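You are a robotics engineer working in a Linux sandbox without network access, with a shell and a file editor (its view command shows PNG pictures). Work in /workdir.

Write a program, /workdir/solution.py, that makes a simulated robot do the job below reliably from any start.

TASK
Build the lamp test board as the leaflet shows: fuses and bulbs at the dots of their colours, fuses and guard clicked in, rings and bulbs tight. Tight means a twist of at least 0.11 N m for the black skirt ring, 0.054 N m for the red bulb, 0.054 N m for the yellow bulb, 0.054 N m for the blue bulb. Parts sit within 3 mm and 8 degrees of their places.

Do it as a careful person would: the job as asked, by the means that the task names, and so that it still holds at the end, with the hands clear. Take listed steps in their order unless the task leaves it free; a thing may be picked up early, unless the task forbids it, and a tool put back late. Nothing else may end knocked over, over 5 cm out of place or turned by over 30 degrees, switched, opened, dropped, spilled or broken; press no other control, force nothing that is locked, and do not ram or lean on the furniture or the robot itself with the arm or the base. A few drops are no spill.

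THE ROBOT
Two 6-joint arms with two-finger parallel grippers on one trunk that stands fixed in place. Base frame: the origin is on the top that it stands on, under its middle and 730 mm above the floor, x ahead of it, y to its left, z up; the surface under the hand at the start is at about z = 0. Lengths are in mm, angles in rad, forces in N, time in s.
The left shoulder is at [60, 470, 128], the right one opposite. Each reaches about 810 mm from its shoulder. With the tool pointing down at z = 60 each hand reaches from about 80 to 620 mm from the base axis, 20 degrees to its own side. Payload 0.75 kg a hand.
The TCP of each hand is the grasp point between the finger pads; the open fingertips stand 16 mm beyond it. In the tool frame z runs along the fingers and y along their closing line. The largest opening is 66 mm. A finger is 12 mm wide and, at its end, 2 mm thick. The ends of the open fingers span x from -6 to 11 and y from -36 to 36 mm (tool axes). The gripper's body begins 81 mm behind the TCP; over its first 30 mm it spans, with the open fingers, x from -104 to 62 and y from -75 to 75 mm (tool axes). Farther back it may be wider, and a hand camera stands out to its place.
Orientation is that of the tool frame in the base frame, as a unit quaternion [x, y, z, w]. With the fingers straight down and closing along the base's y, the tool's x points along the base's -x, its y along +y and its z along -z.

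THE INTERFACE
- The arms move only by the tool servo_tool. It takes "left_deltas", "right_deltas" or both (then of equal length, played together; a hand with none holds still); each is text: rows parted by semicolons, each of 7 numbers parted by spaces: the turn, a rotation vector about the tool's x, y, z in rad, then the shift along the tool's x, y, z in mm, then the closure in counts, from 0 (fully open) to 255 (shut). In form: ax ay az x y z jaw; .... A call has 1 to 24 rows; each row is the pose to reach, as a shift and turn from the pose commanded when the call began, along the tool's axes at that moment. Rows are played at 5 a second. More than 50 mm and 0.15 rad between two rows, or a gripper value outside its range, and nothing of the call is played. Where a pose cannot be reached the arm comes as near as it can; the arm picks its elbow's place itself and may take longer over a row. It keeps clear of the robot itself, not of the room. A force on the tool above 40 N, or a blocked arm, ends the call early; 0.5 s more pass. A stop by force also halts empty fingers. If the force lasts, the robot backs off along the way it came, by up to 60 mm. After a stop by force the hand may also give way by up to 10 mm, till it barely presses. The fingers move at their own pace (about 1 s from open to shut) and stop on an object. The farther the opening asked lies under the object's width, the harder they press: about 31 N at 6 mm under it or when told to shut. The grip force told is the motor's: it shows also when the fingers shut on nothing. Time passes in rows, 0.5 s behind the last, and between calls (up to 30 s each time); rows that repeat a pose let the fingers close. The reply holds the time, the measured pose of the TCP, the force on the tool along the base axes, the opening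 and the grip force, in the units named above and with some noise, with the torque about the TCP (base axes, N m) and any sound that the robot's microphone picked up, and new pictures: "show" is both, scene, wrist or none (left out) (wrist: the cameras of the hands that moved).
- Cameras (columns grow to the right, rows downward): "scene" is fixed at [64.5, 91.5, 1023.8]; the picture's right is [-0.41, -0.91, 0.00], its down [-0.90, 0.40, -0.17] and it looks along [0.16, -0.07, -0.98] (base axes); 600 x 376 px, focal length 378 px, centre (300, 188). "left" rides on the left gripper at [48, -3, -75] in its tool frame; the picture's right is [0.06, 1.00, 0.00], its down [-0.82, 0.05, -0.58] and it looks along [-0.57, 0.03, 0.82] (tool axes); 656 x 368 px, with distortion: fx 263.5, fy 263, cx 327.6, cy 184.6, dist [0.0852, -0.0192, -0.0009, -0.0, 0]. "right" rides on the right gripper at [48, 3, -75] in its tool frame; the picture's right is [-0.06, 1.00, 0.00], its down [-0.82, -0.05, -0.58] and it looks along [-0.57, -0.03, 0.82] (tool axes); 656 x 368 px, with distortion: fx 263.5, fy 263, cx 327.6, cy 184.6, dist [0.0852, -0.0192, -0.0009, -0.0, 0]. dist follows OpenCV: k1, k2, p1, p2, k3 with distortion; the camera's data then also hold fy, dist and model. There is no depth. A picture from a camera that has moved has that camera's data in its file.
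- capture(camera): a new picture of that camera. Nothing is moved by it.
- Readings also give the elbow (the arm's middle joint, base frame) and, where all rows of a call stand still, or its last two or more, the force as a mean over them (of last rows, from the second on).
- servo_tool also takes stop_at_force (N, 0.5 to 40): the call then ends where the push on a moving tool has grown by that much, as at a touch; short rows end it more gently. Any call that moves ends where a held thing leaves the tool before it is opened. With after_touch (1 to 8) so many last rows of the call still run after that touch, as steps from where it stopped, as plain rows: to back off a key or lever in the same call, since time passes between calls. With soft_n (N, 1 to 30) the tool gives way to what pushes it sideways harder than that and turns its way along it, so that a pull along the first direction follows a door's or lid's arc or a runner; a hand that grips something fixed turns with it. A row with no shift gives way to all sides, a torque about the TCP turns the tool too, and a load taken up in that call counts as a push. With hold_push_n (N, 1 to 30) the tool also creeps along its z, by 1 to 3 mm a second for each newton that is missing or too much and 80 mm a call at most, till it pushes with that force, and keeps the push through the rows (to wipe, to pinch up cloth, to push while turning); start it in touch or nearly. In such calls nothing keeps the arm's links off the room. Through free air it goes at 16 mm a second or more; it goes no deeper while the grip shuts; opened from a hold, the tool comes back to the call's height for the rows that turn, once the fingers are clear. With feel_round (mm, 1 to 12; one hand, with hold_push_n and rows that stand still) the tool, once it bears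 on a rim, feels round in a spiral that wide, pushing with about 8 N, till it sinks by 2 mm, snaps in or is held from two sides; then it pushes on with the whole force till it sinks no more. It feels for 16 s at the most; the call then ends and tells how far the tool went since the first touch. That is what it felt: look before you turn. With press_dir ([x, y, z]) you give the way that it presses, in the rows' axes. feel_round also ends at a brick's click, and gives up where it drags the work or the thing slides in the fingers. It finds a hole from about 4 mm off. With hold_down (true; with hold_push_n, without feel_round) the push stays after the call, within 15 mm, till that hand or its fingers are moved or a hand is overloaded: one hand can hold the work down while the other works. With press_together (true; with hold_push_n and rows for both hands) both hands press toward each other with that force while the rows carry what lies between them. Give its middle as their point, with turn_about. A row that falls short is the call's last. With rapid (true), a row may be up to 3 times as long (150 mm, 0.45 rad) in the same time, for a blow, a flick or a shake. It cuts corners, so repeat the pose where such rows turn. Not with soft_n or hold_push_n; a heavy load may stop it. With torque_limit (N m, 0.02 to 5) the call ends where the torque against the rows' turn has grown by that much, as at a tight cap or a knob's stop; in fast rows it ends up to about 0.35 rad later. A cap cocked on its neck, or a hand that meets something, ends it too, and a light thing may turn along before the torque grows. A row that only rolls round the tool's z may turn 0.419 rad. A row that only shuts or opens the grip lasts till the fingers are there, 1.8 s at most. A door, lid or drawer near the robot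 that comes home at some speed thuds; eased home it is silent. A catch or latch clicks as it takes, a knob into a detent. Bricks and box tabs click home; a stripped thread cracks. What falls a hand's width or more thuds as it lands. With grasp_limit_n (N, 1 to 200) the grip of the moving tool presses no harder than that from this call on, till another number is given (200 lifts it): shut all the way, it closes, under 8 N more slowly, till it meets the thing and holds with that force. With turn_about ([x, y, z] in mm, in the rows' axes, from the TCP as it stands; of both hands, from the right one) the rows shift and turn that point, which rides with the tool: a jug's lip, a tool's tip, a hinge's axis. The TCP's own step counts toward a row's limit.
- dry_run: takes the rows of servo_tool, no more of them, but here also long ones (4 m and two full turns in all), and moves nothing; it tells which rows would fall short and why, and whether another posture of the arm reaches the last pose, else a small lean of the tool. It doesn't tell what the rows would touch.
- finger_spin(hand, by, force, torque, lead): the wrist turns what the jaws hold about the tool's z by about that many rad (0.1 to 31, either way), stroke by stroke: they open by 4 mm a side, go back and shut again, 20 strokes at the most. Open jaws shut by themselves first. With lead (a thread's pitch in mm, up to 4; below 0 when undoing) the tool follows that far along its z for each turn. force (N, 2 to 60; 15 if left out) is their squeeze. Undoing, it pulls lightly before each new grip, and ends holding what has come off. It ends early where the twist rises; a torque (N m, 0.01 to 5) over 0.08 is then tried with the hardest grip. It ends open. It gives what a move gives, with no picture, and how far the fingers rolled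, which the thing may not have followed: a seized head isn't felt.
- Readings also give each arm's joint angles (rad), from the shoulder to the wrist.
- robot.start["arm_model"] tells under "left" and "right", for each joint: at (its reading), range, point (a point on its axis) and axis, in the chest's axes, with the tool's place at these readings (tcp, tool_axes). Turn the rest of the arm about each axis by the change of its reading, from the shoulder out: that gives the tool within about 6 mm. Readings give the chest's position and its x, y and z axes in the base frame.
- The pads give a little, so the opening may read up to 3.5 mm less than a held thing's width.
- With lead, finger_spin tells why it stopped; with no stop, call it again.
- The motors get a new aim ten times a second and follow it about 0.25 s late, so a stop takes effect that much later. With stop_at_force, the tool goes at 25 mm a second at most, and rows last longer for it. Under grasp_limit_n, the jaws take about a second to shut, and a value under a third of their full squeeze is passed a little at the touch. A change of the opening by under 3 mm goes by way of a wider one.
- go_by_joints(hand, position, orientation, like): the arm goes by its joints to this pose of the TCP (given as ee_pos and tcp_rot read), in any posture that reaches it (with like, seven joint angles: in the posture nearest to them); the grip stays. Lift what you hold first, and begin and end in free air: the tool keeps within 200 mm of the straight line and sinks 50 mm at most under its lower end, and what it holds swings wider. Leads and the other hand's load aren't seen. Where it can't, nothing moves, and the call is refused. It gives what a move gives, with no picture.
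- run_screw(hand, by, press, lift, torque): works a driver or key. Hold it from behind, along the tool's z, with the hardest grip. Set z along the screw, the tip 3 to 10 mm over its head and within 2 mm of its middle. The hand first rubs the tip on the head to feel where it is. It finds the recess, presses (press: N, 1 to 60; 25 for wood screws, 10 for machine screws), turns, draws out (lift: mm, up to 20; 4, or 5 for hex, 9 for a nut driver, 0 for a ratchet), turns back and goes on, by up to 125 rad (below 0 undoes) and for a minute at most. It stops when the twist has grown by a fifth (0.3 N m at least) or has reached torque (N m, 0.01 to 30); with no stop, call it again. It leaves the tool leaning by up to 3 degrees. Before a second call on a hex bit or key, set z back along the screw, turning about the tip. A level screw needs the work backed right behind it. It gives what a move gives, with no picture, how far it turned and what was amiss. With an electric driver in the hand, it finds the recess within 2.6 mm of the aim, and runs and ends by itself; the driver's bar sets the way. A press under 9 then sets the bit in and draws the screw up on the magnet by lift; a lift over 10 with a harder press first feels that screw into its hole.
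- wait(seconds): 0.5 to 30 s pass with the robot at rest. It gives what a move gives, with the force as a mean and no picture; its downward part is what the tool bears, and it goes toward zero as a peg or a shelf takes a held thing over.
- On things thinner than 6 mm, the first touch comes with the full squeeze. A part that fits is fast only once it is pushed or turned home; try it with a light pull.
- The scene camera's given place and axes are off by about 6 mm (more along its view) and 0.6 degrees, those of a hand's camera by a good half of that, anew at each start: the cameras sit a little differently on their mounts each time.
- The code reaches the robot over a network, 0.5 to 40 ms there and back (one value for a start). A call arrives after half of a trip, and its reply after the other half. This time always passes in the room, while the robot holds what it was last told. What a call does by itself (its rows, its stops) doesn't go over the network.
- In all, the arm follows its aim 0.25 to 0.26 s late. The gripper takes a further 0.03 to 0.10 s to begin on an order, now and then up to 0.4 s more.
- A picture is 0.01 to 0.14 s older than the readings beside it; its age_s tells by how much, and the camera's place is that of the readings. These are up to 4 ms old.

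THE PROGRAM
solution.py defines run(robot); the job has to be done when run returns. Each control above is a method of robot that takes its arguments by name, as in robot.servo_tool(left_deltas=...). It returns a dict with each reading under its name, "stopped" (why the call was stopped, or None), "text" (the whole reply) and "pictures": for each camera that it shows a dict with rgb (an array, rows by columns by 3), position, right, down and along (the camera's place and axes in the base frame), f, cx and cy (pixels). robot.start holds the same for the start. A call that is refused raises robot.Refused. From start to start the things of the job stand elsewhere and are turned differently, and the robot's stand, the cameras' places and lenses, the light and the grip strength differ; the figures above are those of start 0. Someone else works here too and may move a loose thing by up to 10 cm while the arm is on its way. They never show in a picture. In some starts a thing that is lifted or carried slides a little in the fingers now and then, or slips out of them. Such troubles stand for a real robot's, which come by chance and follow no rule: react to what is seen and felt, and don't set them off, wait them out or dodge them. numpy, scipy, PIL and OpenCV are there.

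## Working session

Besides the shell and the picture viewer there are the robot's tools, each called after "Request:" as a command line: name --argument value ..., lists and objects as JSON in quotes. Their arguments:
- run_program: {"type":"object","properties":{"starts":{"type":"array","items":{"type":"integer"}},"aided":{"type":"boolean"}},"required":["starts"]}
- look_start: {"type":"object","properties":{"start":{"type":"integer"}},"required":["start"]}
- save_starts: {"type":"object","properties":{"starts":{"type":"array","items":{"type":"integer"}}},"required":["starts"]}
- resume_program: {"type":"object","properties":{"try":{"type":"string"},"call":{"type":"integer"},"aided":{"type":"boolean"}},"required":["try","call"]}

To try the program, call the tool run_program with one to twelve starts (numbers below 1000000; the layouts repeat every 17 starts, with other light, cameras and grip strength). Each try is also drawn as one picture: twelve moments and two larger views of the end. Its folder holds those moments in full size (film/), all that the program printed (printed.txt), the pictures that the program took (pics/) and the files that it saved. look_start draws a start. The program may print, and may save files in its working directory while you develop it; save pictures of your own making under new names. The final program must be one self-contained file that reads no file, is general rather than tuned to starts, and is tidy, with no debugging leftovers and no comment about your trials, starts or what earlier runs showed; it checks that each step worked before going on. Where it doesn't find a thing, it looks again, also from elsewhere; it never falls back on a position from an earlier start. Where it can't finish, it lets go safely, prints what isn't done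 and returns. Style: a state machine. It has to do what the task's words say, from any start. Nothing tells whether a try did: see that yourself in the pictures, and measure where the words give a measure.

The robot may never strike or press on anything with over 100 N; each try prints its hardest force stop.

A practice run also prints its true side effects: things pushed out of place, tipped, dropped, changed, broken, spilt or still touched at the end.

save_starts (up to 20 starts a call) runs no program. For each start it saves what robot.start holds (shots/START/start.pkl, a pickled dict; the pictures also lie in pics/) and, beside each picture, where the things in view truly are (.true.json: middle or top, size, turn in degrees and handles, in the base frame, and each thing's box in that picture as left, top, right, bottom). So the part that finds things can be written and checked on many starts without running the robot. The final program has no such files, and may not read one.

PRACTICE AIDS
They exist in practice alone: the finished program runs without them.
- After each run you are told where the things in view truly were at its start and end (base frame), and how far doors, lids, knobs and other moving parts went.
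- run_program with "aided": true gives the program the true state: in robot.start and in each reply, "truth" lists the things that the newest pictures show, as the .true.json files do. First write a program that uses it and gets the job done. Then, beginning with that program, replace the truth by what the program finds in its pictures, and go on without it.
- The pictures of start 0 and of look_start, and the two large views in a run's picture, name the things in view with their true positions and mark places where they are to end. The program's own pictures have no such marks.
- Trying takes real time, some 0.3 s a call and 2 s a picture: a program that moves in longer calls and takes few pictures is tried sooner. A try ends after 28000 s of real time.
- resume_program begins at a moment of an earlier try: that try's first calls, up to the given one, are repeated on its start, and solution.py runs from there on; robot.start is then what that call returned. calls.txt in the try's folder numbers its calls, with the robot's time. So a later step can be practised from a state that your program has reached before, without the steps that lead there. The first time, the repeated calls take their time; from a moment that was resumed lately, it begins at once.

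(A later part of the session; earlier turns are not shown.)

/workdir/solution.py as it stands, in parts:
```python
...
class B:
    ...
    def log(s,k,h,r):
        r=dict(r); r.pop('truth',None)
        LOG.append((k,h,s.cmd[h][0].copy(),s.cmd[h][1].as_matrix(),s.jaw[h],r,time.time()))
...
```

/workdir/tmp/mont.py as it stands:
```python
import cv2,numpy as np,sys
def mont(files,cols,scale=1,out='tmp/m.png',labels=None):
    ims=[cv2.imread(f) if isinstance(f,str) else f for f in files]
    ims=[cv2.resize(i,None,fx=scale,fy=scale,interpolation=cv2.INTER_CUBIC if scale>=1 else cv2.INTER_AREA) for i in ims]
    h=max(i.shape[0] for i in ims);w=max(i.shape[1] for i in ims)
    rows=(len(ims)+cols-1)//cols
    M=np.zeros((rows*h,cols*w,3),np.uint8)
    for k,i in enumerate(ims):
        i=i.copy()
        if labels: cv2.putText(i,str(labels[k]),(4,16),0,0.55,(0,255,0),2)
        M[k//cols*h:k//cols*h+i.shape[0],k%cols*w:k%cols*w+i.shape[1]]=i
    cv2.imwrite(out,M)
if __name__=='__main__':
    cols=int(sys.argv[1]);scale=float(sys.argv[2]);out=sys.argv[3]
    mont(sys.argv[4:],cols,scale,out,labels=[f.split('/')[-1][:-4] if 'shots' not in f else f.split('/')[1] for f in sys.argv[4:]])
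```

Request:
run_program --starts '[0,11,17,28]' --aided true

```text
start 0: the program ran to its end; ended at 285 s after 286 calls; force stops 0; side effects: none; picture: runs/004_start0/film.png
truly, at the start (base frame, mm): wooden lamp base middle [242.0, -43.0, 17.0], turned -84.0 degrees; cream holder foot middle [93.0, 14.0, 12.0], turned 65.0 degrees; brass lamp shell middle [175.0, -272.0, 13.0], turned 11.0 degrees; cream holder foot middle [194.0, 200.0, 12.0], turned 99.0 degrees; brass lamp shell middle [252.0, -369.0, 13.0], turned -98.0 degrees; cream holder foot middle [369.0, 265.0, 12.0], turned 67.0 degrees; brass lamp shell middle [511.0, -286.0, 13.0], turned 2.0 degrees; black skirt ring middle [65.0, -196.0, 14.0], turned 43.0 degrees; red bulb middle [408.0, 33.0, 41.0], turned -106.0 degrees; red fuse middle [367.0, -223.0, 9.0], turned -162.0 degrees; black skirt ring middle [269.0, -254.0, 14.0], turned -113.0 degrees; yellow bulb middle [391.0, -24.0, 41.0], turned -106.0 degrees; yellow fuse middle [370.0, -116.0, 14.0], turned -88.0 degrees; black skirt ring middle [341.0, -320.0, 14.0], turned 104.0 degrees; blue bulb middle [424.0, 91.0, 41.0], turned -106.0 degrees; blue fuse middle [371.0, -166.0, 14.0], turned -88.0 degrees
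truly, at the end (base frame, mm): wooden lamp base middle [242.0, -43.0, 17.0], turned -84.0 degrees; cream holder foot middle [93.0, 14.0, 12.0], turned 65.0 degrees; brass lamp shell middle [175.0, -272.0, 13.0], turned 11.0 degrees; cream holder foot middle [194.0, 200.0, 12.0], turned 99.0 degrees; brass lamp shell middle [252.0, -369.0, 13.0], turned -98.0 degrees; cream holder foot middle [369.0, 265.0, 12.0], turned 67.0 degrees; brass lamp shell middle [511.0, -286.0, 13.0], turned 2.0 degrees; black skirt ring middle [65.0, -196.0, 14.0], turned 43.0 degrees; red bulb middle [408.0, 33.0, 41.0], turned -106.0 degrees; red fuse middle [367.0, -223.0, 9.0], turned -162.0 degrees; black skirt ring middle [269.0, -254.0, 14.0], turned -113.0 degrees; yellow bulb middle [391.0, -24.0, 41.0], turned -106.0 degrees; yellow fuse middle [370.0, -116.0, 14.0], turned -88.0 degrees; black skirt ring middle [341.0, -320.0, 14.0], turned 104.0 degrees; blue bulb middle [424.0, 91.0, 41.0], turned -106.0 degrees; blue fuse middle [371.0, -166.0, 14.0], turned -88.0 degrees
real 315.2798182964325

start 11: the program ran to its end; ended at 281 s after 286 calls; force stops 0; side effects: none; picture: runs/004_start11/film.png
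truly, at the start (base frame, mm): wooden lamp base middle [248.0, -1.0, 17.0], turned -89.0 degrees; cream holder foot middle [397.0, 356.0, 12.0], turned 151.0 degrees; brass lamp shell middle [122.0, -49.0, 13.0], turned 68.0 degrees; cream holder foot middle [262.0, 262.0, 12.0], turned 87.0 degrees; brass lamp shell middle [461.0, -262.0, 13.0], turned -43.0 degrees; cream holder foot middle [207.0, 396.0, 12.0], turned 55.0 degrees; brass lamp shell middle [357.0, -266.0, 13.0], turned -115.0 degrees; black skirt ring middle [31.0, -97.0, 14.0], turned -95.0 degrees; red bulb middle [385.0, 171.0, 41.0], turned -104.0 degrees; red fuse middle [362.0, -119.0, 14.0], turned -87.0 degrees; black skirt ring middle [268.0, -232.0, 14.0], turned 114.0 degrees; yellow bulb middle [370.0, 113.0, 41.0], turned -104.0 degrees; yellow fuse middle [420.0, -42.0, 5.0], turned 107.0 degrees; black skirt ring middle [438.0, -194.0, 14.0], turned -88.0 degrees; blue bulb middle [410.0, 270.0, 37.0], turned 93.0 degrees; blue fuse middle [360.0, -69.0, 14.0], turned -87.0 degrees
truly, at the end (base frame, mm): wooden lamp base middle [248.0, -1.0, 17.0], turned -89.0 degrees; cream holder foot middle [397.0, 356.0, 12.0], turned 151.0 degrees; brass lamp shell middle [122.0, -49.0, 13.0], turned 68.0 degrees; cream holder foot middle [262.0, 262.0, 12.0], turned 87.0 degrees; brass lamp shell middle [461.0, -262.0, 13.0], turned -43.0 degrees; cream holder foot middle [207.0, 396.0, 12.0], turned 55.0 degrees; brass lamp shell middle [357.0, -266.0, 13.0], turned -115.0 degrees; black skirt ring middle [31.0, -97.0, 14.0], turned -95.0 degrees; red bulb middle [385.0, 171.0, 41.0], turned -104.0 degrees; red fuse middle [362.0, -119.0, 14.0], turned -87.0 degrees; black skirt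 ring middle [268.0, -232.0, 14.0], turned 114.0 degrees; yellow bulb middle [370.0, 113.0, 41.0], turned -104.0 degrees; yellow fuse middle [420.0, -42.0, 5.0], turned 107.0 degrees; black skirt ring middle [438.0, -194.0, 14.0], turned -88.0 degrees; blue bulb middle [410.0, 270.0, 37.0], turned 93.0 degrees; blue fuse middle [360.0, -69.0, 14.0], turned -87.0 degrees
real 310.3048412799835

start 17: the program ran to its end; ended at 282 s after 286 calls; force stops 0; side effects: none; picture: runs/004_start17/film.png
truly, at the start (base frame, mm): wooden lamp base middle [242.0, -43.0, 17.0], turned -84.0 degrees; cream holder foot middle [93.0, 14.0, 12.0], turned 65.0 degrees; brass lamp shell middle [175.0, -272.0, 13.0], turned 10.0 degrees; cream holder foot middle [194.0, 200.0, 12.0], turned 99.0 degrees; brass lamp shell middle [252.0, -369.0, 13.0], turned -98.0 degrees; cream holder foot middle [369.0, 265.0, 12.0], turned 67.0 degrees; brass lamp shell middle [511.0, -286.0, 13.0], turned 2.0 degrees; black skirt ring middle [65.0, -196.0, 14.0], turned 43.0 degrees; red bulb middle [408.0, 33.0, 41.0], turned -106.0 degrees; red fuse middle [367.0, -224.0, 9.0], turned -162.0 degrees; black skirt ring middle [268.0, -254.0, 14.0], turned -113.0 degrees; yellow bulb middle [391.0, -24.0, 41.0], turned -106.0 degrees; yellow fuse middle [370.0, -116.0, 14.0], turned -88.0 degrees; black skirt ring middle [341.0, -320.0, 14.0], turned 104.0 degrees; blue bulb middle [424.0, 91.0, 41.0], turned -106.0 degrees; blue fuse middle [371.0, -166.0, 14.0], turned -88.0 degrees
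truly, at the end (base frame, mm): wooden lamp base middle [242.0, -43.0, 17.0], turned -84.0 degrees; cream holder foot middle [93.0, 14.0, 12.0], turned 65.0 degrees; brass lamp shell middle [175.0, -272.0, 13.0], turned 10.0 degrees; cream holder foot middle [194.0, 200.0, 12.0], turned 99.0 degrees; brass lamp shell middle [252.0, -369.0, 13.0], turned -98.0 degrees; cream holder foot middle [369.0, 265.0, 12.0], turned 67.0 degrees; brass lamp shell middle [511.0, -286.0, 13.0], turned 2.0 degrees; black skirt ring middle [65.0, -196.0, 14.0], turned 43.0 degrees; red bulb middle [408.0, 33.0, 41.0], turned -106.0 degrees; red fuse middle [367.0, -224.0, 9.0], turned -162.0 degrees; black skirt ring middle [268.0, -254.0, 14.0], turned -113.0 degrees; yellow bulb middle [391.0, -24.0, 41.0], turned -106.0 degrees; yellow fuse middle [370.0, -116.0, 14.0], turned -88.0 degrees; black skirt ring middle [341.0, -320.0, 14.0], turned 104.0 degrees; blue bulb middle [424.0, 91.0, 41.0], turned -106.0 degrees; blue fuse middle [371.0, -166.0, 14.0], turned -88.0 degrees
real 316.454950094223

start 28: the program ran to its end; ended at 286 s after 286 calls; force stops 0; side effects: none; picture: runs/004_start28/film.png
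truly, at the start (base frame, mm): wooden lamp base middle [248.0, -1.0, 17.0], turned -89.0 degrees; cream holder foot middle [397.0, 356.0, 12.0], turned 151.0 degrees; brass lamp shell middle [122.0, -49.0, 13.0], turned 68.0 degrees; cream holder foot middle [262.0, 262.0, 12.0], turned 87.0 degrees; brass lamp shell middle [461.0, -262.0, 13.0], turned -43.0 degrees; cream holder foot middle [207.0, 396.0, 12.0], turned 55.0 degrees; brass lamp shell middle [357.0, -266.0, 13.0], turned -115.0 degrees; black skirt ring middle [31.0, -97.0, 14.0], turned -95.0 degrees; red bulb middle [385.0, 171.0, 41.0], turned -104.0 degrees; red fuse middle [362.0, -119.0, 14.0], turned -87.0 degrees; black skirt ring middle [268.0, -232.0, 14.0], turned 114.0 degrees; yellow bulb middle [370.0, 113.0, 41.0], turned -104.0 degrees; yellow fuse middle [420.0, -42.0, 5.0], turned 107.0 degrees; black skirt ring middle [438.0, -194.0, 14.0], turned -88.0 degrees; blue bulb middle [410.0, 270.0, 37.0], turned 93.0 degrees; blue fuse middle [360.0, -69.0, 14.0], turned -87.0 degrees
truly, at the end (base frame, mm): wooden lamp base middle [248.0, -1.0, 17.0], turned -89.0 degrees; cream holder foot middle [397.0, 356.0, 12.0], turned 151.0 degrees; brass lamp shell middle [122.0, -49.0, 13.0], turned 68.0 degrees; cream holder foot middle [262.0, 262.0, 12.0], turned 87.0 degrees; brass lamp shell middle [461.0, -262.0, 13.0], turned -43.0 degrees; cream holder foot middle [207.0, 396.0, 12.0], turned 55.0 degrees; brass lamp shell middle [357.0, -266.0, 13.0], turned -115.0 degrees; black skirt ring middle [31.0, -97.0, 14.0], turned -95.0 degrees; red bulb middle [385.0, 171.0, 41.0], turned -104.0 degrees; red fuse middle [362.0, -119.0, 14.0], turned -87.0 degrees; black skirt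 ring middle [268.0, -232.0, 14.0], turned 114.0 degrees; yellow bulb middle [370.0, 113.0, 41.0], turned -104.0 degrees; yellow fuse middle [420.0, -42.0, 5.0], turned 107.0 degrees; black skirt ring middle [438.0, -194.0, 14.0], turned -88.0 degrees; blue bulb middle [410.0, 270.0, 37.0], turned 93.0 degrees; blue fuse middle [360.0, -69.0, 14.0], turned -87.0 degrees
real 312.7989366054535
```

```bash
cd /workdir; ls runs runs/004*; df -h . | tail -1
```

```text
runs:
002_start1
003_start0
004_start0
004_start11
004_start17
004_start28

runs/004_start0:
calls.txt
film
film.png
log.pkl
pics
printed.txt
solution.py

runs/004_start11:
calls.txt
film
film.png
log.pkl
pics
printed.txt
solution.py

runs/004_start17:
calls.txt
film
film.png
log.pkl
pics
printed.txt
solution.py

runs/004_start28:
calls.txt
film
film.png
log.pkl
pics
printed.txt
solution.py
/dev/vda        252G  1.9G   80G   3% /
```

```bash
cd /workdir; python3 -c "import matplotlib; print(matplotlib.__version__)"; cat > tmp/kin.py <<'E'
import numpy as np
from scipy.spatial.transform import Rotation as Rot
IDX=[0,1,3,4,5,6]
def rv(v): return Rot.from_rotvec(v).as_matrix()
class Kin:
    def __init__(s,m):
        s.at=np.array(m['at'])[IDX]; s.P=np.array(m['point'])[IDX]+[0,0,128]; s.A=np.array(m['axis'])[IDX]; s.A/=np.linalg.norm(s.A,axis=1)[:,None]
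        s.T=np.eye(4); s.T[:3,:3]=Rot.from_matrix(np.array(m['tool_axes']).T).as_matrix(); s.T[:3,3]=np.array(m['tcp'])+[0,0,128]
    def fk(s,q,full=False):
        R=np.eye(3);t=np.zeros(3);Ps=[];As=[]
        for i in range(6):
            Ps.append(R@s.P[i]+t);As.append(R@s.A[i])
            Ri=rv(s.A[i]*(q[i]-s.at[i])); t=t+R@(s.P[i]-Ri@s.P[i]); R=R@Ri
        T=np.eye(4);T[:3,:3]=R;T[:3,3]=t;T=T@s.T
        if not full: return T
        Ps=np.array(Ps);As=np.array(As)
        J=np.vstack([np.cross(As,T[:3,3]-Ps).T,As.T])
        return T,J,Ps,As
    def ik(s,p,R,q):
        q=q.copy()
        for _ in range(20):
            T,J,_,_=s.fk(q,True); e=np.r_[p-T[:3,3],Rot.from_matrix(R@T[:3,:3].T).as_rotvec()]
            q+=np.linalg.solve(J,e)
            if abs(e).max()<1e-6: break
        return q
E
python3 - <<'E'
import sys,pickle; sys.path.insert(0,'tmp')
from kin import *
np.set_printoptions(precision=2,suppress=True,linewidth=200)
for run in ['0','11']:
  st,L=pickle.load(open(f'runs/004_start{run}/log.pkl','rb'))
  for h in ['left','right']:
    K=Kin(st['arm_model'][h]); E=[];D=[];TT=[]
    for n,(k,hh,p,R,jaw,r,t) in enumerate(L):
        if hh!=h: continue
        q=np.array(r[h+'_joint angles'])[IDX]; T,J,_,_=K.fk(q,True)
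        E.append(np.r_[T[:3,3]-r[h+'_ee_pos'],np.degrees((Rot.from_matrix(T[:3,:3])*Rot.from_quat(r[h+'_tcp_rot']).inv()).as_rotvec())])
        qc=K.ik(p,R,q); Jm=J.copy(); Jm[:3]/=1000
        tau=Jm.T@np.r_[r[h+'_ft_force'],r[h+'_torque']]
        D.append(qc-q);TT.append(tau)
        if run=='0' and h=='right' and k in('hyst0','hyst2') and n%2: print(k,p,np.array(r[h+'_ee_pos'])-p,((qc-q)*1000).round(0),tau,r[h+'_ft_force'])
        if k=='jaw' and run=='0': print(jaw,r[h+'_width'],r[h+'_grip_force'],r['clock'])
    E=np.array(E);D=np.array(D);TT=np.array(TT)
    print(run,h,'fk err',E.mean(0),E.std(0))
    print(' dq pct',np.percentile(D*1000,[5,95],axis=0).ravel(),'K',[np.polyfit(D[:,i],TT[:,i],1).round(2) for i in range(6)])
E
```

```text
0 66.0 0.1 63.0
50 53.0 0.0 64.5
100 40.0 0.1 66.0
150 27.0 0.0 67.5
200 13.9 0.1 69.1
255 0.0 24.3 70.6
0 left fk err [-0.02  0.05  0.05 -0.01  0.02  0.02] [0.31 0.22 0.35 0.07 0.04 0.07]
 dq pct [ -5.28 -37.76 -23.65  -2.41  -7.78  -5.36   7.25  -5.99   5.53   4.17   6.35   8.58] K [array([-39.25,   0.04]), array([32.75,  1.23]), array([-228.05,   -1.91]), array([-10.36,   0.03]), array([184.17,  -0.3 ]), array([-15.38,   0.03])]
0 66.0 0.0 203.2
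50 53.0 0.0 204.7
100 40.0 0.1 206.2
150 27.0 0.0 207.8
200 13.9 0.0 209.3
255 0.0 24.0 210.8
hyst0 [226. -83.  90.] [ -3.8  -2.  -12.8] [ -8. -23. -12.   1.   4.  -5.] [ 0.18  0.56 -0.61  0.17 -0.74  0.08] [0.7, 3.3, -1.9]
hyst0 [230. -83.  90.] [ -4.2  -3.8 -12.6] [ -5. -18. -19.   1.   7.  -3.] [0.31 1.28 1.5  0.21 0.45 0.08] [-1.8, -1.8, -2.8]
hyst0 [234. -83.  90.] [ -4.5  -4.5 -11.8] [ -6. -13. -22.   1.   6.  -3.] [0.27 1.45 2.65 0.16 1.17 0.07] [-3.2, -5.2, -2.8]
hyst0 [238. -83.  90.] [-3.7 -3.6 -8.9] [ -5.  -8. -20.   1.   7.  -3.] [0.22 0.48 3.04 0.13 1.84 0.05] [-4.6, -8.6, -0.3]
hyst0 [234. -83.  90.] [ 0.5 -3.3 -8.8] [  3. -13. -10.   1.   4.   6.] [-0.23 -0.36 -0.05 -0.15  0.19 -0.06] [0.4, -0.8, 1.1]
hyst0 [230. -83.  90.] [ 1.4 -2.8 -9.5] [  5. -18.  -6.   1.   2.   4.] [-0.47 -0.65 -2.38 -0.31 -1.33 -0.11] [4.1, 5.8, 0.9]
hyst0 [226. -83.  90.] [  1.6  -2.3 -10. ] [  4. -23.  -1.   1.  -1.   3.] [-0.23 -0.66 -2.76 -0.14 -1.58 -0.09] [4.0, 7.3, 0.8]
hyst0 [222. -83.  90.] [  1.9  -2.2 -11.5] [  6. -28.  -0.   1.  -0.   5.] [-0.43 -0.25 -3.08 -0.26 -2.04 -0.11] [5.2, 8.9, -0.6]
hyst0 [218. -83.  90.] [  2.5  -2.  -12.3] [  7. -32.   3.   1.  -2.   6.] [-0.14 -0.33 -3.22 -0.15 -2.04 -0.09] [4.6, 9.6, -0.3]
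hyst0 [214. -83.  90.] [  1.8  -2.2 -12.6] [  5. -30.  -1.   1.  -1.   4.] [-0.14  0.18 -3.   -0.16 -2.1  -0.11] [4.7, 10.0, -1.5]
hyst0 [210. -83.  90.] [  1.8  -2.1 -12.1] [  5. -29.   1.   1.  -1.   4.] [-0.37  0.19 -3.06 -0.22 -2.16 -0.08] [5.1, 10.0, -1.6]
hyst0 [206. -83.  90.] [  1.5  -1.8 -11.8] [  4. -30.   3.   1.  -3.   3.] [-0.4   0.23 -2.99 -0.27 -2.1  -0.11] [5.1, 9.9, -1.6]
hyst0 [210. -83.  90.] [ -2.6  -1.9 -11.7] [ -5. -25.  -4.   1.  -1.  -6.] [ 0.34  0.6  -0.82  0.22 -0.8   0.08] [0.6, 4.4, -1.8]
hyst0 [214. -83.  90.] [ -4.6  -2.6 -11.8] [ -9. -21. -11.   1.   1.  -8.] [ 0.19  0.73  0.31  0.14 -0.18  0.07] [-0.4, 0.7, -2.0]
hyst0 [218. -83.  90.] [ -4.5  -3.9 -10.8] [ -7. -16. -14.   1.   2.  -7.] [0.11 1.   2.39 0.11 1.13 0.12] [-2.8, -5.5, -1.9]
hyst0 [222. -83.  90.] [-4.1 -4.3 -9.8] [ -6. -12. -17.   1.   2.  -5.] [0.39 0.73 2.37 0.3  1.31 0.14] [-3.7, -5.6, -1.0]
hyst2 [222. -83.  94.] [ 0.1 -5.7 -9.9] [  5. -13. -17.   1.   4.   4.] [-0.26  1.13  3.16 -0.17  1.62 -0.08] [-2.6, -8.2, -2.0]
hyst2 [222. -83.  98.] [ -0.1  -5.6 -11.5] [  5. -18. -17.   1.   2.   4.] [-0.08  1.51  2.95 -0.14  1.27 -0.07] [-2.4, -6.6, -3.2]
hyst2 [222. -83. 102.] [ -0.3  -5.8 -14. ] [  5. -22. -17.   1.   2.   4.] [ 0.    1.5   1.77 -0.06  0.44 -0.06] [-1.0, -2.7, -3.6]
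hyst2 [222. -83. 106.] [ -0.3  -5.8 -15. ] [  5. -27. -14.   1.  -0.   2.] [ 0.05  1.89  1.7  -0.04  0.23 -0.08] [-0.6, -1.6, -4.6]
hyst2 [222. -83. 102.] [  0.6  -3.7 -10.7] [  5. -20.  -6.   1.  -2.   2.] [-0.21  0.62 -0.68 -0.14 -0.7  -0.04] [2.1, 3.4, -1.6]
hyst2 [222. -83.  98.] [ 1.4 -1.4 -6.9] [  3. -16.   1.   1.  -3.   2.] [ 0.32 -0.67 -1.61  0.1  -0.74 -0.02] [1.0, 4.2, 1.5]
hyst2 [222. -83.  94.] [ 1.4 -1.2 -4.4] [  3. -11.   1.   1.  -3.   2.] [ 0.05 -1.12 -1.79 -0.05 -0.68 -0.06] [1.5, 3.5, 2.5]
hyst2 [222. -83.  90.] [ 1.3 -1.3 -2.9] [ 3. -9. -0.  1. -1.  2.] [-0.35 -1.87 -1.75 -0.22 -0.28 -0.08] [1.7, 1.4, 4.5]
hyst2 [222. -83.  86.] [ 1.5 -1.  -3.3] [ 3. -9.  2.  1. -1.  2.] [-0.46 -1.86 -1.63 -0.2  -0.2   0.01] [1.6, 1.0, 4.5]
hyst2 [222. -83.  82.] [ 1.6 -0.7 -3.8] [ 3. -9.  1.  1. -1.  2.] [ 0.06 -1.67 -1.5  -0.02 -0.22 -0.06] [0.6, 1.4, 4.0]
hyst2 [222. -83.  78.] [ 1.3 -0.8 -3.1] [ 3. -9.  3.  1. -4.  2.] [ 0.03 -1.62 -1.75  0.   -0.43 -0.04] [1.0, 2.3, 3.7]
hyst2 [222. -83.  74.] [ 1.  -1.  -3.7] [ 3. -9.  1.  1. -1.  2.] [-0.06 -1.3  -1.36 -0.06 -0.3  -0.06] [1.0, 1.6, 3.0]
hyst2 [222. -83.  78.] [ 0.4 -2.6 -7.8] [  3. -15.  -6.   1.   3.   2.] [-0.14 -0.48 -1.06 -0.08 -0.62 -0.02] [1.3, 2.1, 0.5]
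hyst2 [222. -83.  82.] [ -0.5  -4.6 -11.8] [  3. -20. -13.   1.   4.   2.] [-0.55  0.73  0.11 -0.31 -0.31 -0.06] [1.8, 0.5, -2.1]
hyst2 [222. -83.  86.] [ -1.4  -6.8 -15.4] [  3. -25. -19.   1.   2.   2.] [ 0.03  2.07  2.2  -0.03  0.5  -0.04] [-1.2, -2.9, -4.8]
hyst2 [222. -83.  90.] [ -1.6  -7.2 -18. ] [  3. -30. -23.   1.   6.   2.] [ 0.06  2.2   1.24 -0.07 -0.23 -0.11] [0.3, 0.4, -5.6]
0 right fk err [-0.04  0.    0.02  0.01  0.01 -0.01] [0.31 0.24 0.32 0.07 0.06 0.06]
 dq pct [ -6.93 -32.04 -22.38  -1.23  -4.38  -6.35   6.33  -6.52   3.78   3.3    6.35   5.91] K [array([-43.45,  -0.01]), array([-9.52,  0.06]), array([-232.92,   -2.13]), array([12.3 , -0.02]), array([175.8,  -0.4]), array([-15.77,  -0.  ])]
11 left fk err [ 0.02  0.08  0.01  0.01  0.02 -0.  ] [0.26 0.24 0.38 0.07 0.06 0.06]
 dq pct [ -7.84 -34.98 -19.06  -4.25  -4.37  -7.94   6.79  -5.89   2.26   2.71   4.19   6.05] K [array([-42.01,  -0.03]), array([-10.16,   0.18]), array([-256.74,   -2.54]), array([-7.65,  0.02]), array([159.59,  -0.43]), array([-17.78,  -0.02])]
11 right fk err [-0.01 -0.03  0.07 -0.    0.01  0.02] [0.31 0.23 0.33 0.07 0.06 0.06]
 dq pct [ -6.78 -34.01 -24.89  -1.22  -3.57  -7.61   5.91  -5.06   2.51   3.78   7.29   5.28] K [array([-42.21,  -0.03]), array([23.33,  0.67]), array([-266.89,   -2.88]), array([3.82, 0.  ]), array([232.77,  -0.72]), array([-18.07,  -0.02])]Traceback (most recent call last):
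  File "<string>", line 1, in <module>
    import matplotlib; print(matplotlib.__version__)
    ^^^^^^^^^^^^^^^^^
ModuleNotFoundError: No module named 'matplotlib'
```

```bash
cd /workdir; python3 - <<'E'
import sys,pickle; sys.path.insert(0,'tmp')
from kin import *
from mont import *
np.set_printoptions(precision=3,suppress=True,linewidth=200)
ims=[]
for s in range(17):
    st=pickle.load(open(f'shots/{s}/start.pkl','rb'))
    for h in ['left','right']:
        p=st['pictures'][h]; R=Rot.from_quat(st[h+'_tcp_rot']).as_matrix()
        if h=='left' or s<3: print(s,h,(R.T@(p['position']-st[h+'_ee_pos'])).round(1),R.T@p['along'],R.T@p['right'],p['f'],p['fy'],p['cx'],p['cy'],p['dist'],p['rgb'].shape[:2], st['arm_model'][h]['point'][1],st['chest position'][2])
    p=st['pictures']['scene']; print('    scene',p['position'],p['f'],p['rgb'].shape,p.get('dist'), st['left_ee_pos'],st['right_ee_pos'])
    ims.append(st['pictures']['right']['rgb'][::-1,::-1,::-1].copy())
mont(ims[:16],4,0.7,'tmp/a.png',labels=range(17))
E
```

```text
0 left [ 47.4  -2.5 -75.3] [-0.574  0.036  0.818] [0.063 0.998 0.   ] 263.5 263.0 327.6 184.6 [ 0.085 -0.019 -0.001 -0.     0.   ] (368, 656) [60.0, 470.0, 0.0] 127.9
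0 right [ 47.7   2.4 -74. ] [-0.574 -0.035  0.818] [-0.06   0.998  0.   ] 263.5 263.0 327.6 184.6 [ 0.085 -0.019 -0.001 -0.     0.   ] (368, 656) [60.0, -470.0, 0.0] 127.9
    scene [  64.5   91.5 1023.8] 378.4 (376, 600, 3) None [348.5, 48.5, 211.2] [288.2, -205.1, 274.5]
1 left [ 48.3  -3.2 -75.4] [-0.574  0.034  0.818] [0.06  0.998 0.001] 263.5 263.0 327.6 184.6 [ 0.085 -0.019 -0.001 -0.     0.   ] (368, 656) [60.0, 470.0, 0.0] 128.1
1 right [ 48.1   3.  -74. ] [-0.575 -0.033  0.817] [-0.06   0.998 -0.001] 263.5 263.0 327.6 184.6 [ 0.085 -0.019 -0.001 -0.     0.   ] (368, 656) [60.0, -470.0, 0.0] 128.1
    scene [  21.3   91.1 1046. ] 383.6 (376, 600, 3) None [329.5, 128.4, 257.3] [325.0, -134.5, 213.4]
2 left [ 47.6  -3.1 -75. ] [-0.575  0.033  0.817] [0.06  0.998 0.002] 263.5 263.0 327.6 184.6 [ 0.085 -0.019 -0.001 -0.     0.   ] (368, 656) [60.0, 470.0, 0.0] 127.9
2 right [ 48.5   2.6 -74. ] [-0.576 -0.034  0.817] [-0.06   0.998 -0.001] 263.5 263.0 327.6 184.6 [ 0.085 -0.019 -0.001 -0.     0.   ] (368, 656) [60.0, -470.0, 0.0] 127.9
    scene [  13.4 -148.5 1084.6] 483.5 (376, 600, 3) None [349.1, 48.0, 212.0] [413.9, -396.6, 251.1]
3 left [ 47.7  -3.3 -75.4] [-0.575  0.034  0.817] [0.06  0.998 0.001] 263.5 263.0 327.6 184.6 [ 0.085 -0.019 -0.001 -0.     0.   ] (368, 656) [60.0, 470.0, 0.0] 128.0
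    scene [ 99.5 399.5 961.5] 491.3 (376, 600, 3) None [363.1, 206.5, 214.0] [342.2, -82.5, 212.5]
4 left [ 48.3  -3.2 -75.3] [-0.575  0.034  0.818] [0.06  0.998 0.001] 263.5 263.0 327.6 184.6 [ 0.085 -0.019 -0.001 -0.     0.   ] (368, 656) [60.0, 470.0, 0.0] 128.0
    scene [ 32.8 104.  950.8] 491.3 (376, 600, 3) None [372.7, 187.5, 213.7] [338.3, -95.9, 212.7]
5 left [ 48.4  -3.4 -75.1] [-0.575  0.034  0.818] [0.061 0.998 0.001] 263.5 263.0 327.6 184.6 [ 0.085 -0.019 -0.001 -0.     0.   ] (368, 656) [60.0, 470.0, 0.0] 128.0
    scene [  15.6 -103.9  938. ] 405.4 (376, 600, 3) None [373.5, 186.7, 213.4] [367.4, -197.3, 213.6]
6 left [ 48.   -3.  -75.2] [-0.575  0.034  0.817] [0.06  0.998 0.001] 263.5 263.0 327.6 184.6 [ 0.085 -0.019 -0.001 -0.     0.   ] (368, 656) [60.0, 470.0, 0.0] 128.0
    scene [  18.2 -219.4 1014.6] 450.2 (376, 600, 3) None [372.4, 188.3, 214.9] [328.7, -125.6, 213.8]
7 left [ 48.   -3.1 -75.2] [-0.575  0.034  0.817] [0.06  0.998 0.001] 263.5 263.0 327.6 184.6 [ 0.085 -0.019 -0.001 -0.     0.   ] (368, 656) [60.0, 470.0, 0.0] 128.1
    scene [-248.4 -179.3 1364.9] 516.5 (376, 600, 3) None [329.3, 124.9, 214.6] [323.9, -138.6, 214.7]
8 left [ 48.2  -3.2 -75.3] [-0.574  0.033  0.818] [0.06  0.998 0.001] 263.5 263.0 327.6 184.6 [ 0.085 -0.019 -0.001 -0.     0.   ] (368, 656) [60.0, 470.0, 0.0] 127.9
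    scene [  47.9   -9.2 1006.8] 395.6 (376, 600, 3) None [287.1, 18.4, 211.9] [310.4, -280.5, 328.4]
9 left [ 47.3  -2.6 -75.3] [-0.572  0.035  0.82 ] [0.061 0.998 0.001] 263.5 263.0 327.6 184.6 [ 0.085 -0.019 -0.001 -0.     0.   ] (368, 656) [60.0, 470.0, 0.0] 127.8
    scene [ 128.6  144.9 1046.6] 381.2 (376, 600, 3) None [375.2, 181.9, 213.4] [339.6, -89.8, 212.9]
10 left [ 47.6  -3.5 -75.6] [-0.573  0.033  0.819] [0.06  0.998 0.002] 263.5 263.0 327.6 184.6 [ 0.085 -0.019 -0.001 -0.     0.   ] (368, 656) [60.0, 470.0, 0.0] 128.1
    scene [  34.6 -749.2  411.3] 516.5 (376, 600, 3) None [331.8, 120.7, 249.6] [316.3, -155.6, 213.6]
11 left [ 48.3  -2.4 -75.4] [-0.574  0.034  0.818] [0.061 0.998 0.001] 263.5 263.0 327.6 184.6 [ 0.085 -0.019 -0.001 -0.     0.   ] (368, 656) [60.0, 470.0, 0.0] 128.1
    scene [-176.7  -93.7 1349. ] 516.5 (376, 600, 3) None [336.9, 104.7, 213.2] [364.7, -202.7, 213.5]
12 left [ 48.1  -2.7 -75.2] [-0.574  0.036  0.818] [ 0.06   0.998 -0.001] 263.5 263.0 327.6 184.6 [ 0.085 -0.019 -0.001 -0.     0.   ] (368, 656) [60.0, 470.0, 0.0] 128.1
    scene [-227.4 -566.6 1151.7] 516.5 (376, 600, 3) None [322.3, 143.7, 214.8] [329.4, -123.4, 214.7]
13 left [ 48.1  -2.6 -75.2] [-0.573  0.033  0.819] [0.06  0.998 0.001] 263.5 263.0 327.6 184.6 [ 0.085 -0.019 -0.001 -0.     0.   ] (368, 656) [60.0, 470.0, 0.0] 128.0
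    scene [-39.8 196.3 992.7] 501.7 (376, 600, 3) None [316.4, 158.3, 279.6] [267.7, -108.4, 269.6]
14 left [ 48.2  -2.4 -75.6] [-0.574  0.033  0.818] [0.059 0.998 0.001] 263.5 263.0 327.6 184.6 [ 0.085 -0.019 -0.001 -0.     0.   ] (368, 656) [60.0, 470.0, 0.0] 128.0
    scene [-13.5  45.1 996.3] 475.6 (376, 600, 3) None [313.8, 162.8, 238.1] [337.9, -93.9, 212.5]
15 left [ 48.5  -3.  -75.1] [-0.575  0.035  0.818] [0.061 0.998 0.001] 263.5 263.0 327.6 184.6 [ 0.085 -0.019 -0.001 -0.     0.   ] (368, 656) [60.0, 470.0, 0.0] 128.0
    scene [   7.7  274.9 1110.9] 380.2 (376, 600, 3) None [291.3, 201.6, 281.0] [285.7, -30.8, 242.0]
16 left [ 48.5  -3.3 -74.8] [-0.574  0.035  0.818] [0.061 0.998 0.001] 263.5 263.0 327.6 184.6 [ 0.085 -0.019 -0.001 -0.     0.   ] (368, 656) [60.0, 470.0, 0.0] 128.0
    scene [-446.1 -612.4 1471.7] 516.5 (376, 600, 3) None [312.3, 166.4, 270.5] [339.4, -91.0, 212.6]
```

View /workdir/tmp/a.png

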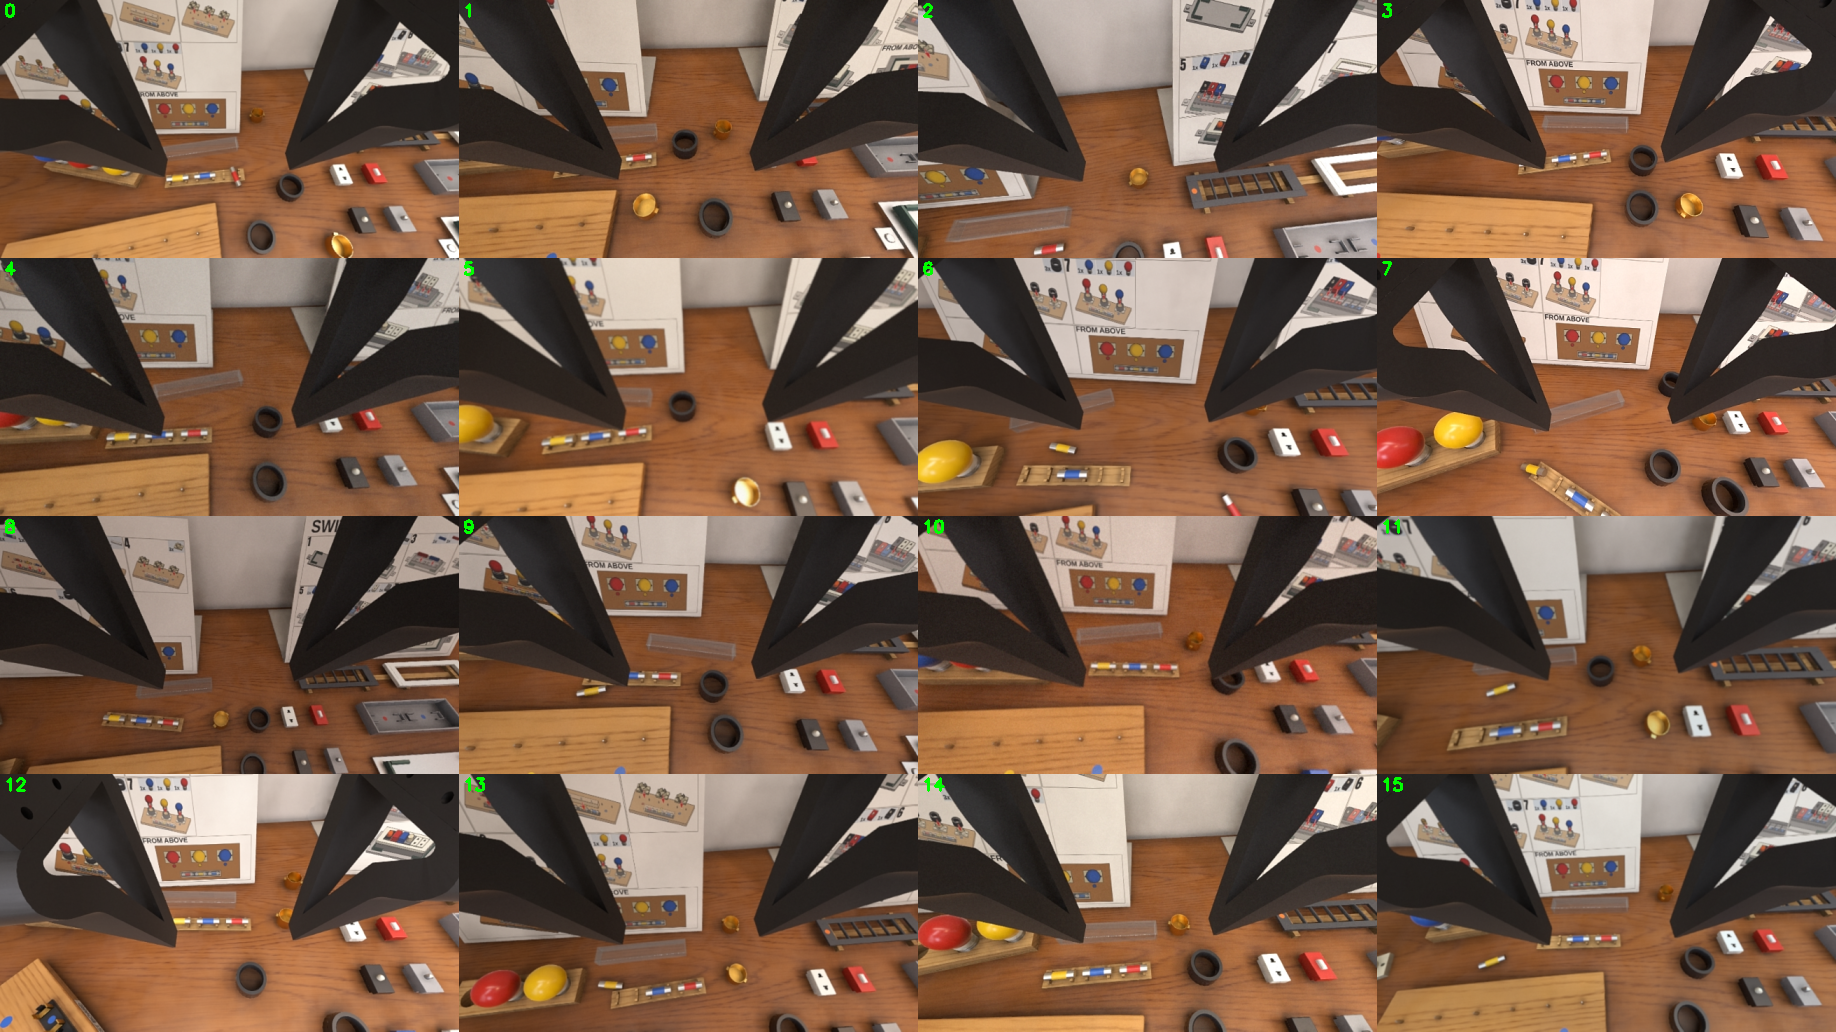

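```bash
cd /workdir; python3 - <<'E'
import sys,pickle; sys.path.insert(0,'tmp')
from mont import *
st,L=pickle.load(open(f'runs/004_start0/log.pkl','rb'))
g=lambda im:(255*(im/255.)**0.55).astype(np.uint8)
ims=[g(r['pictures'][h]['rgb'][:,:,::-1]) for k,h,p,R,jaw,r,t in L if k=='jaw' and h=='right']
mont([ims[i] for i in (0,2,4,5)],2,1.5,'tmp/a.png')
E
```

```text
(no output)
```

View /workdir/tmp/a.png

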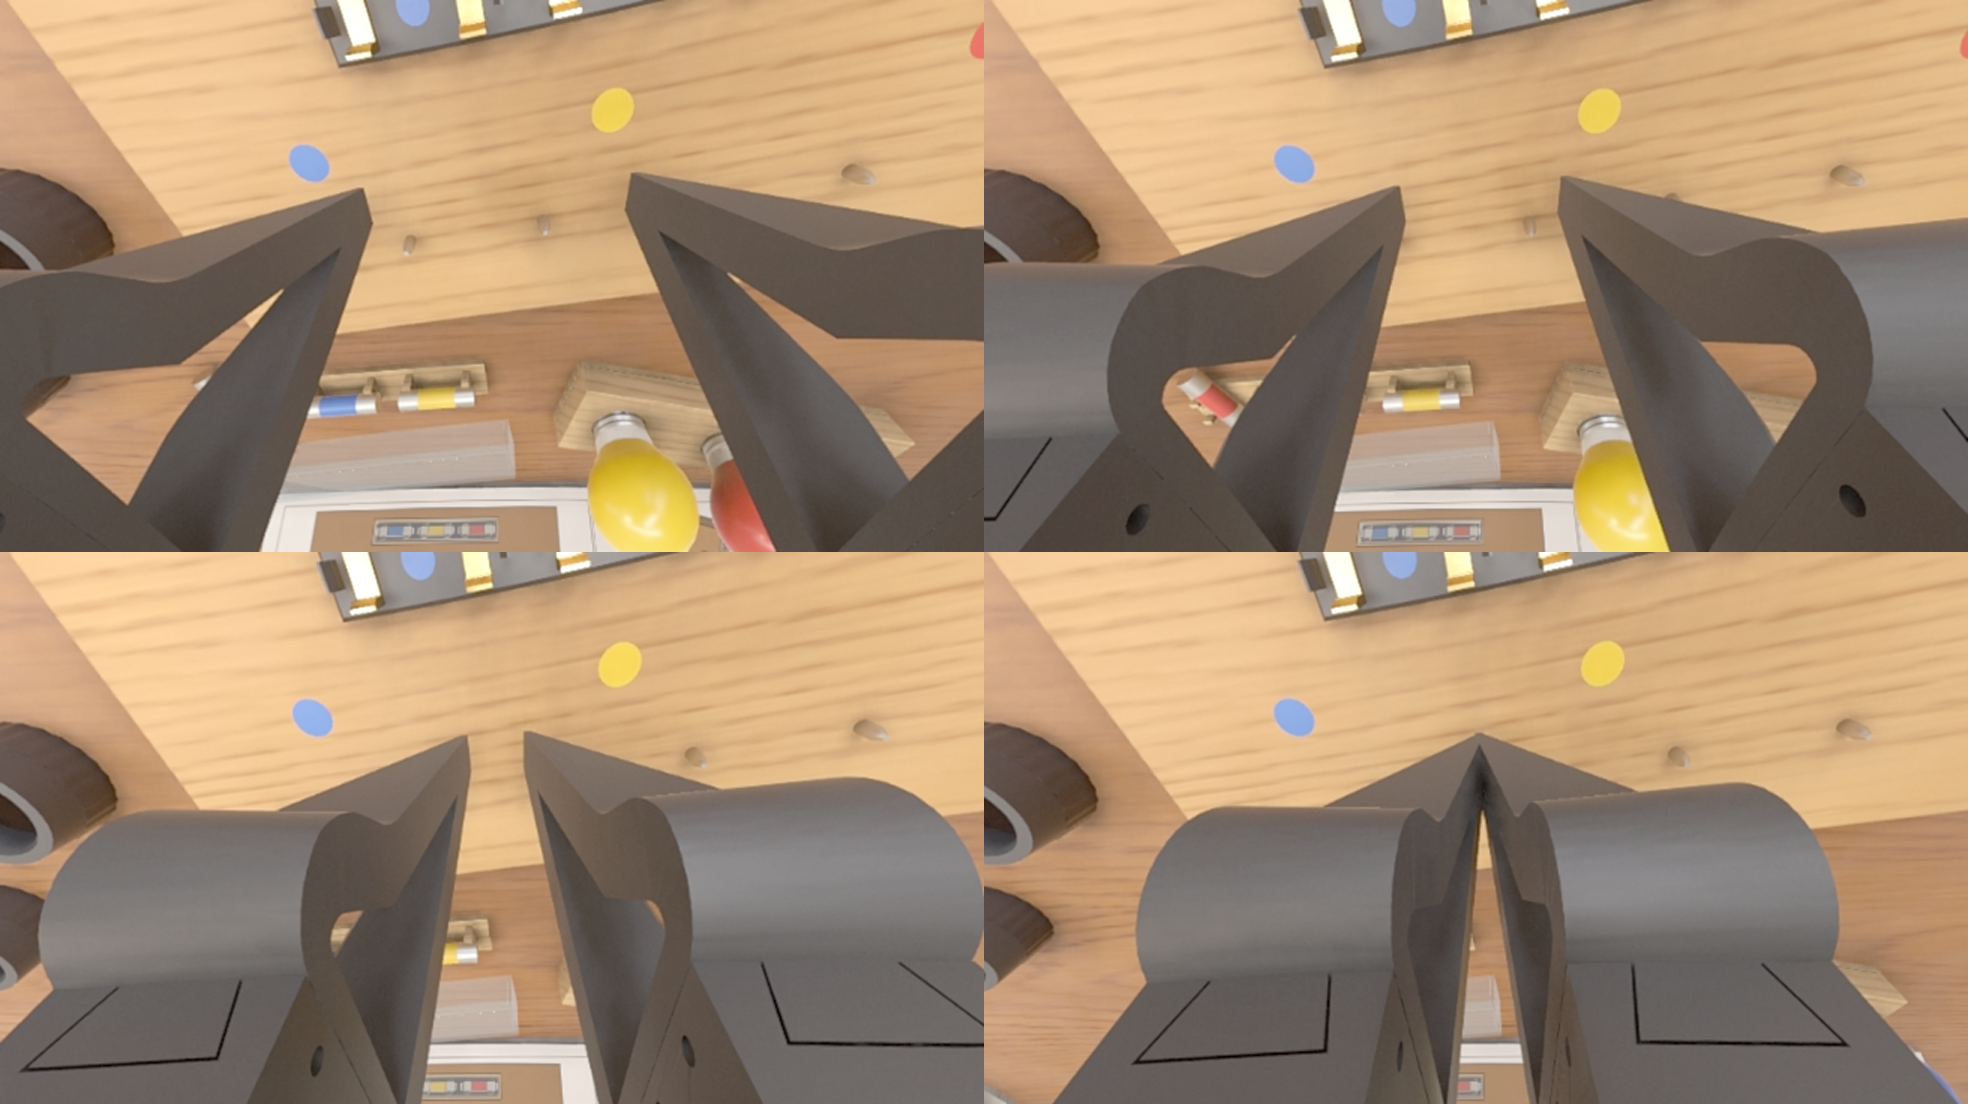

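```bash
cd /workdir; mkdir -p src; cat > src/a_geom.py <<'E'
import cv2
import numpy as np
from scipy.spatial.transform import Rotation

# ---------------------------------------------------------------- geometry

X, Y, Z = np.eye(3)


def unit(v):
    v = np.asarray(v, float)
    return v / np.maximum(np.linalg.norm(v, axis=-1, keepdims=True), 1e-12)


def length(v):
    return float(np.linalg.norm(v))


def turn(vector):
    """Rotation matrix of a rotation vector."""
    return cv2.Rodrigues(np.asarray(vector, float))[0]


def turn_vector(matrix):
    return Rotation.from_matrix(matrix).as_rotvec()


def turn_onto(a, b):
    """The least rotation that takes the direction a to the direction b."""
    axis = np.cross(a, b)
    return turn(unit(axis) * np.arctan2(length(axis), np.dot(a, b)))


def wrap(angle, period=2 * np.pi):
    return (angle + period / 2) % period - period / 2


def pose(rotation=np.eye(3), position=(0, 0, 0)):
    T = np.eye(4)
    T[:3, :3] = rotation
    T[:3, 3] = position
    return T


def shift(x, y, z):
    return pose(position=(x, y, z))


def spin(angle):
    return pose(turn(Z * angle))


def inverse(T):
    return pose(T[:3, :3].T, -T[:3, :3].T @ T[:3, 3])


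def apply(T, points):
    return np.asarray(points, float) @ T[:3, :3].T + T[:3, 3]


def step_pose(step):
    """Pose of six numbers: a shift and a rotation vector."""
    return pose(turn(step[3:]), step[:3])


def pose_step(T):
    return np.r_[T[:3, 3], turn_vector(T[:3, :3])]


def heading(direction):
    return float(np.arctan2(direction[1], direction[0]))


def level(angle):
    """The level unit vector with this heading."""
    return np.array([np.cos(angle), np.sin(angle), 0.0])


def tilt(T):
    return float(np.arccos(np.clip(T[2, 2], -1, 1)))


def pointing_down(position, yaw, pitch=0.0):
    """Tool pose with the fingers down; its camera looks toward the heading yaw."""
    return pose(turn(Z * yaw) @ turn(-Y * pitch) @ np.diag([-1.0, 1.0, -1.0]), position)
E
cat > tmp/ba.py <<'E'
import sys,pickle; sys.path[:0]=['tmp','src']
from a_geom import *
from scipy.optimize import least_squares
np.set_printoptions(precision=2,suppress=True,linewidth=200)
Kc=np.array([[263.5,0,327.6],[0,263,184.6],[0,0,1]]); Dc=np.array([0.0852,-0.0192,-0.0009,0,0])
def camT(p): return pose(Rotation.from_matrix(np.c_[p['right'],p['down'],p['along']]).as_matrix(),p['position'])
def blobs(rgb):
    f=cv2.GaussianBlur(rgb.astype(np.float32),(0,0),0.7); r,g,b=f[...,0],f[...,1],f[...,2]
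    out=[]
    for name,m in (('r',(r>2.4*g)&(r>90)&(b>0.6*g)),('y',(g>0.72*r)&(b<0.36*g)&(r>110)),('b',(b>1.4*r)&(b>70))):
        n,lab,stt,cen=cv2.connectedComponentsWithStats(m.astype(np.uint8))
        for i in range(1,n):
            if 40<stt[i,4]<1200:
                ys,xs=np.nonzero(lab==i); C=np.cov(xs,ys); ev=np.linalg.eigvalsh(C)
                fill=len(xs)/(4*np.pi*np.sqrt(ev.prod()))
                if fill>0.99 and ev[1]<3.5*ev[0] and xs.min()>1 and ys.min()>1 and xs.max()<654: out.append((name,cen[i],len(xs)))
    return out
if __name__=='__main__':
  st,L=pickle.load(open(f'runs/004_start0/log.pkl','rb'))
  t=st['truth'][0]; B=pose(turn(Z*np.radians(t['yaw'])),[*t['centre'][:2],0])
  for k,h,p,R,jaw,r,t in L[:20:2]:
    if k!='view': continue
    pic=r['pictures'][h]; T=inverse(B)@camT(pic); s=''
    for name,c,a in blobs(pic['rgb']):
        d=T[:3,:3]@np.r_[cv2.undistortPoints(c.reshape(1,1,2),Kc,Dc).ravel(),1]; P=T[:3,3]+d*(19-T[2,3])/d[2]
        s+=f' {name}{P[:2].round(0)}'
    print(s)
E
python3 tmp/ba.py
```

```text
 r[-35. -42.] r[-77.  -6.] y[ 18. -11.] b[ 68. -48.] b[117. -16.] b[ -5. 485.]
 r[-34. -43.] r[-75.  -9.] y[ 18. -11.] b[ 67. -46.]
 r[-72.  -8.] y[ 20. -10.]
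 r[-75.  -3.] y[17. -7.]
 r[-33. -40.] r[-74.  -4.]
 r[-74.  -3.] y[19. -7.]
 r[-34. -40.] r[-76.  -5.] y[ 17. -43.] y[19. -9.] b[ 69. -45.] b[117. -12.]
 r[-78.  -5.] b[ 66. -45.]
```

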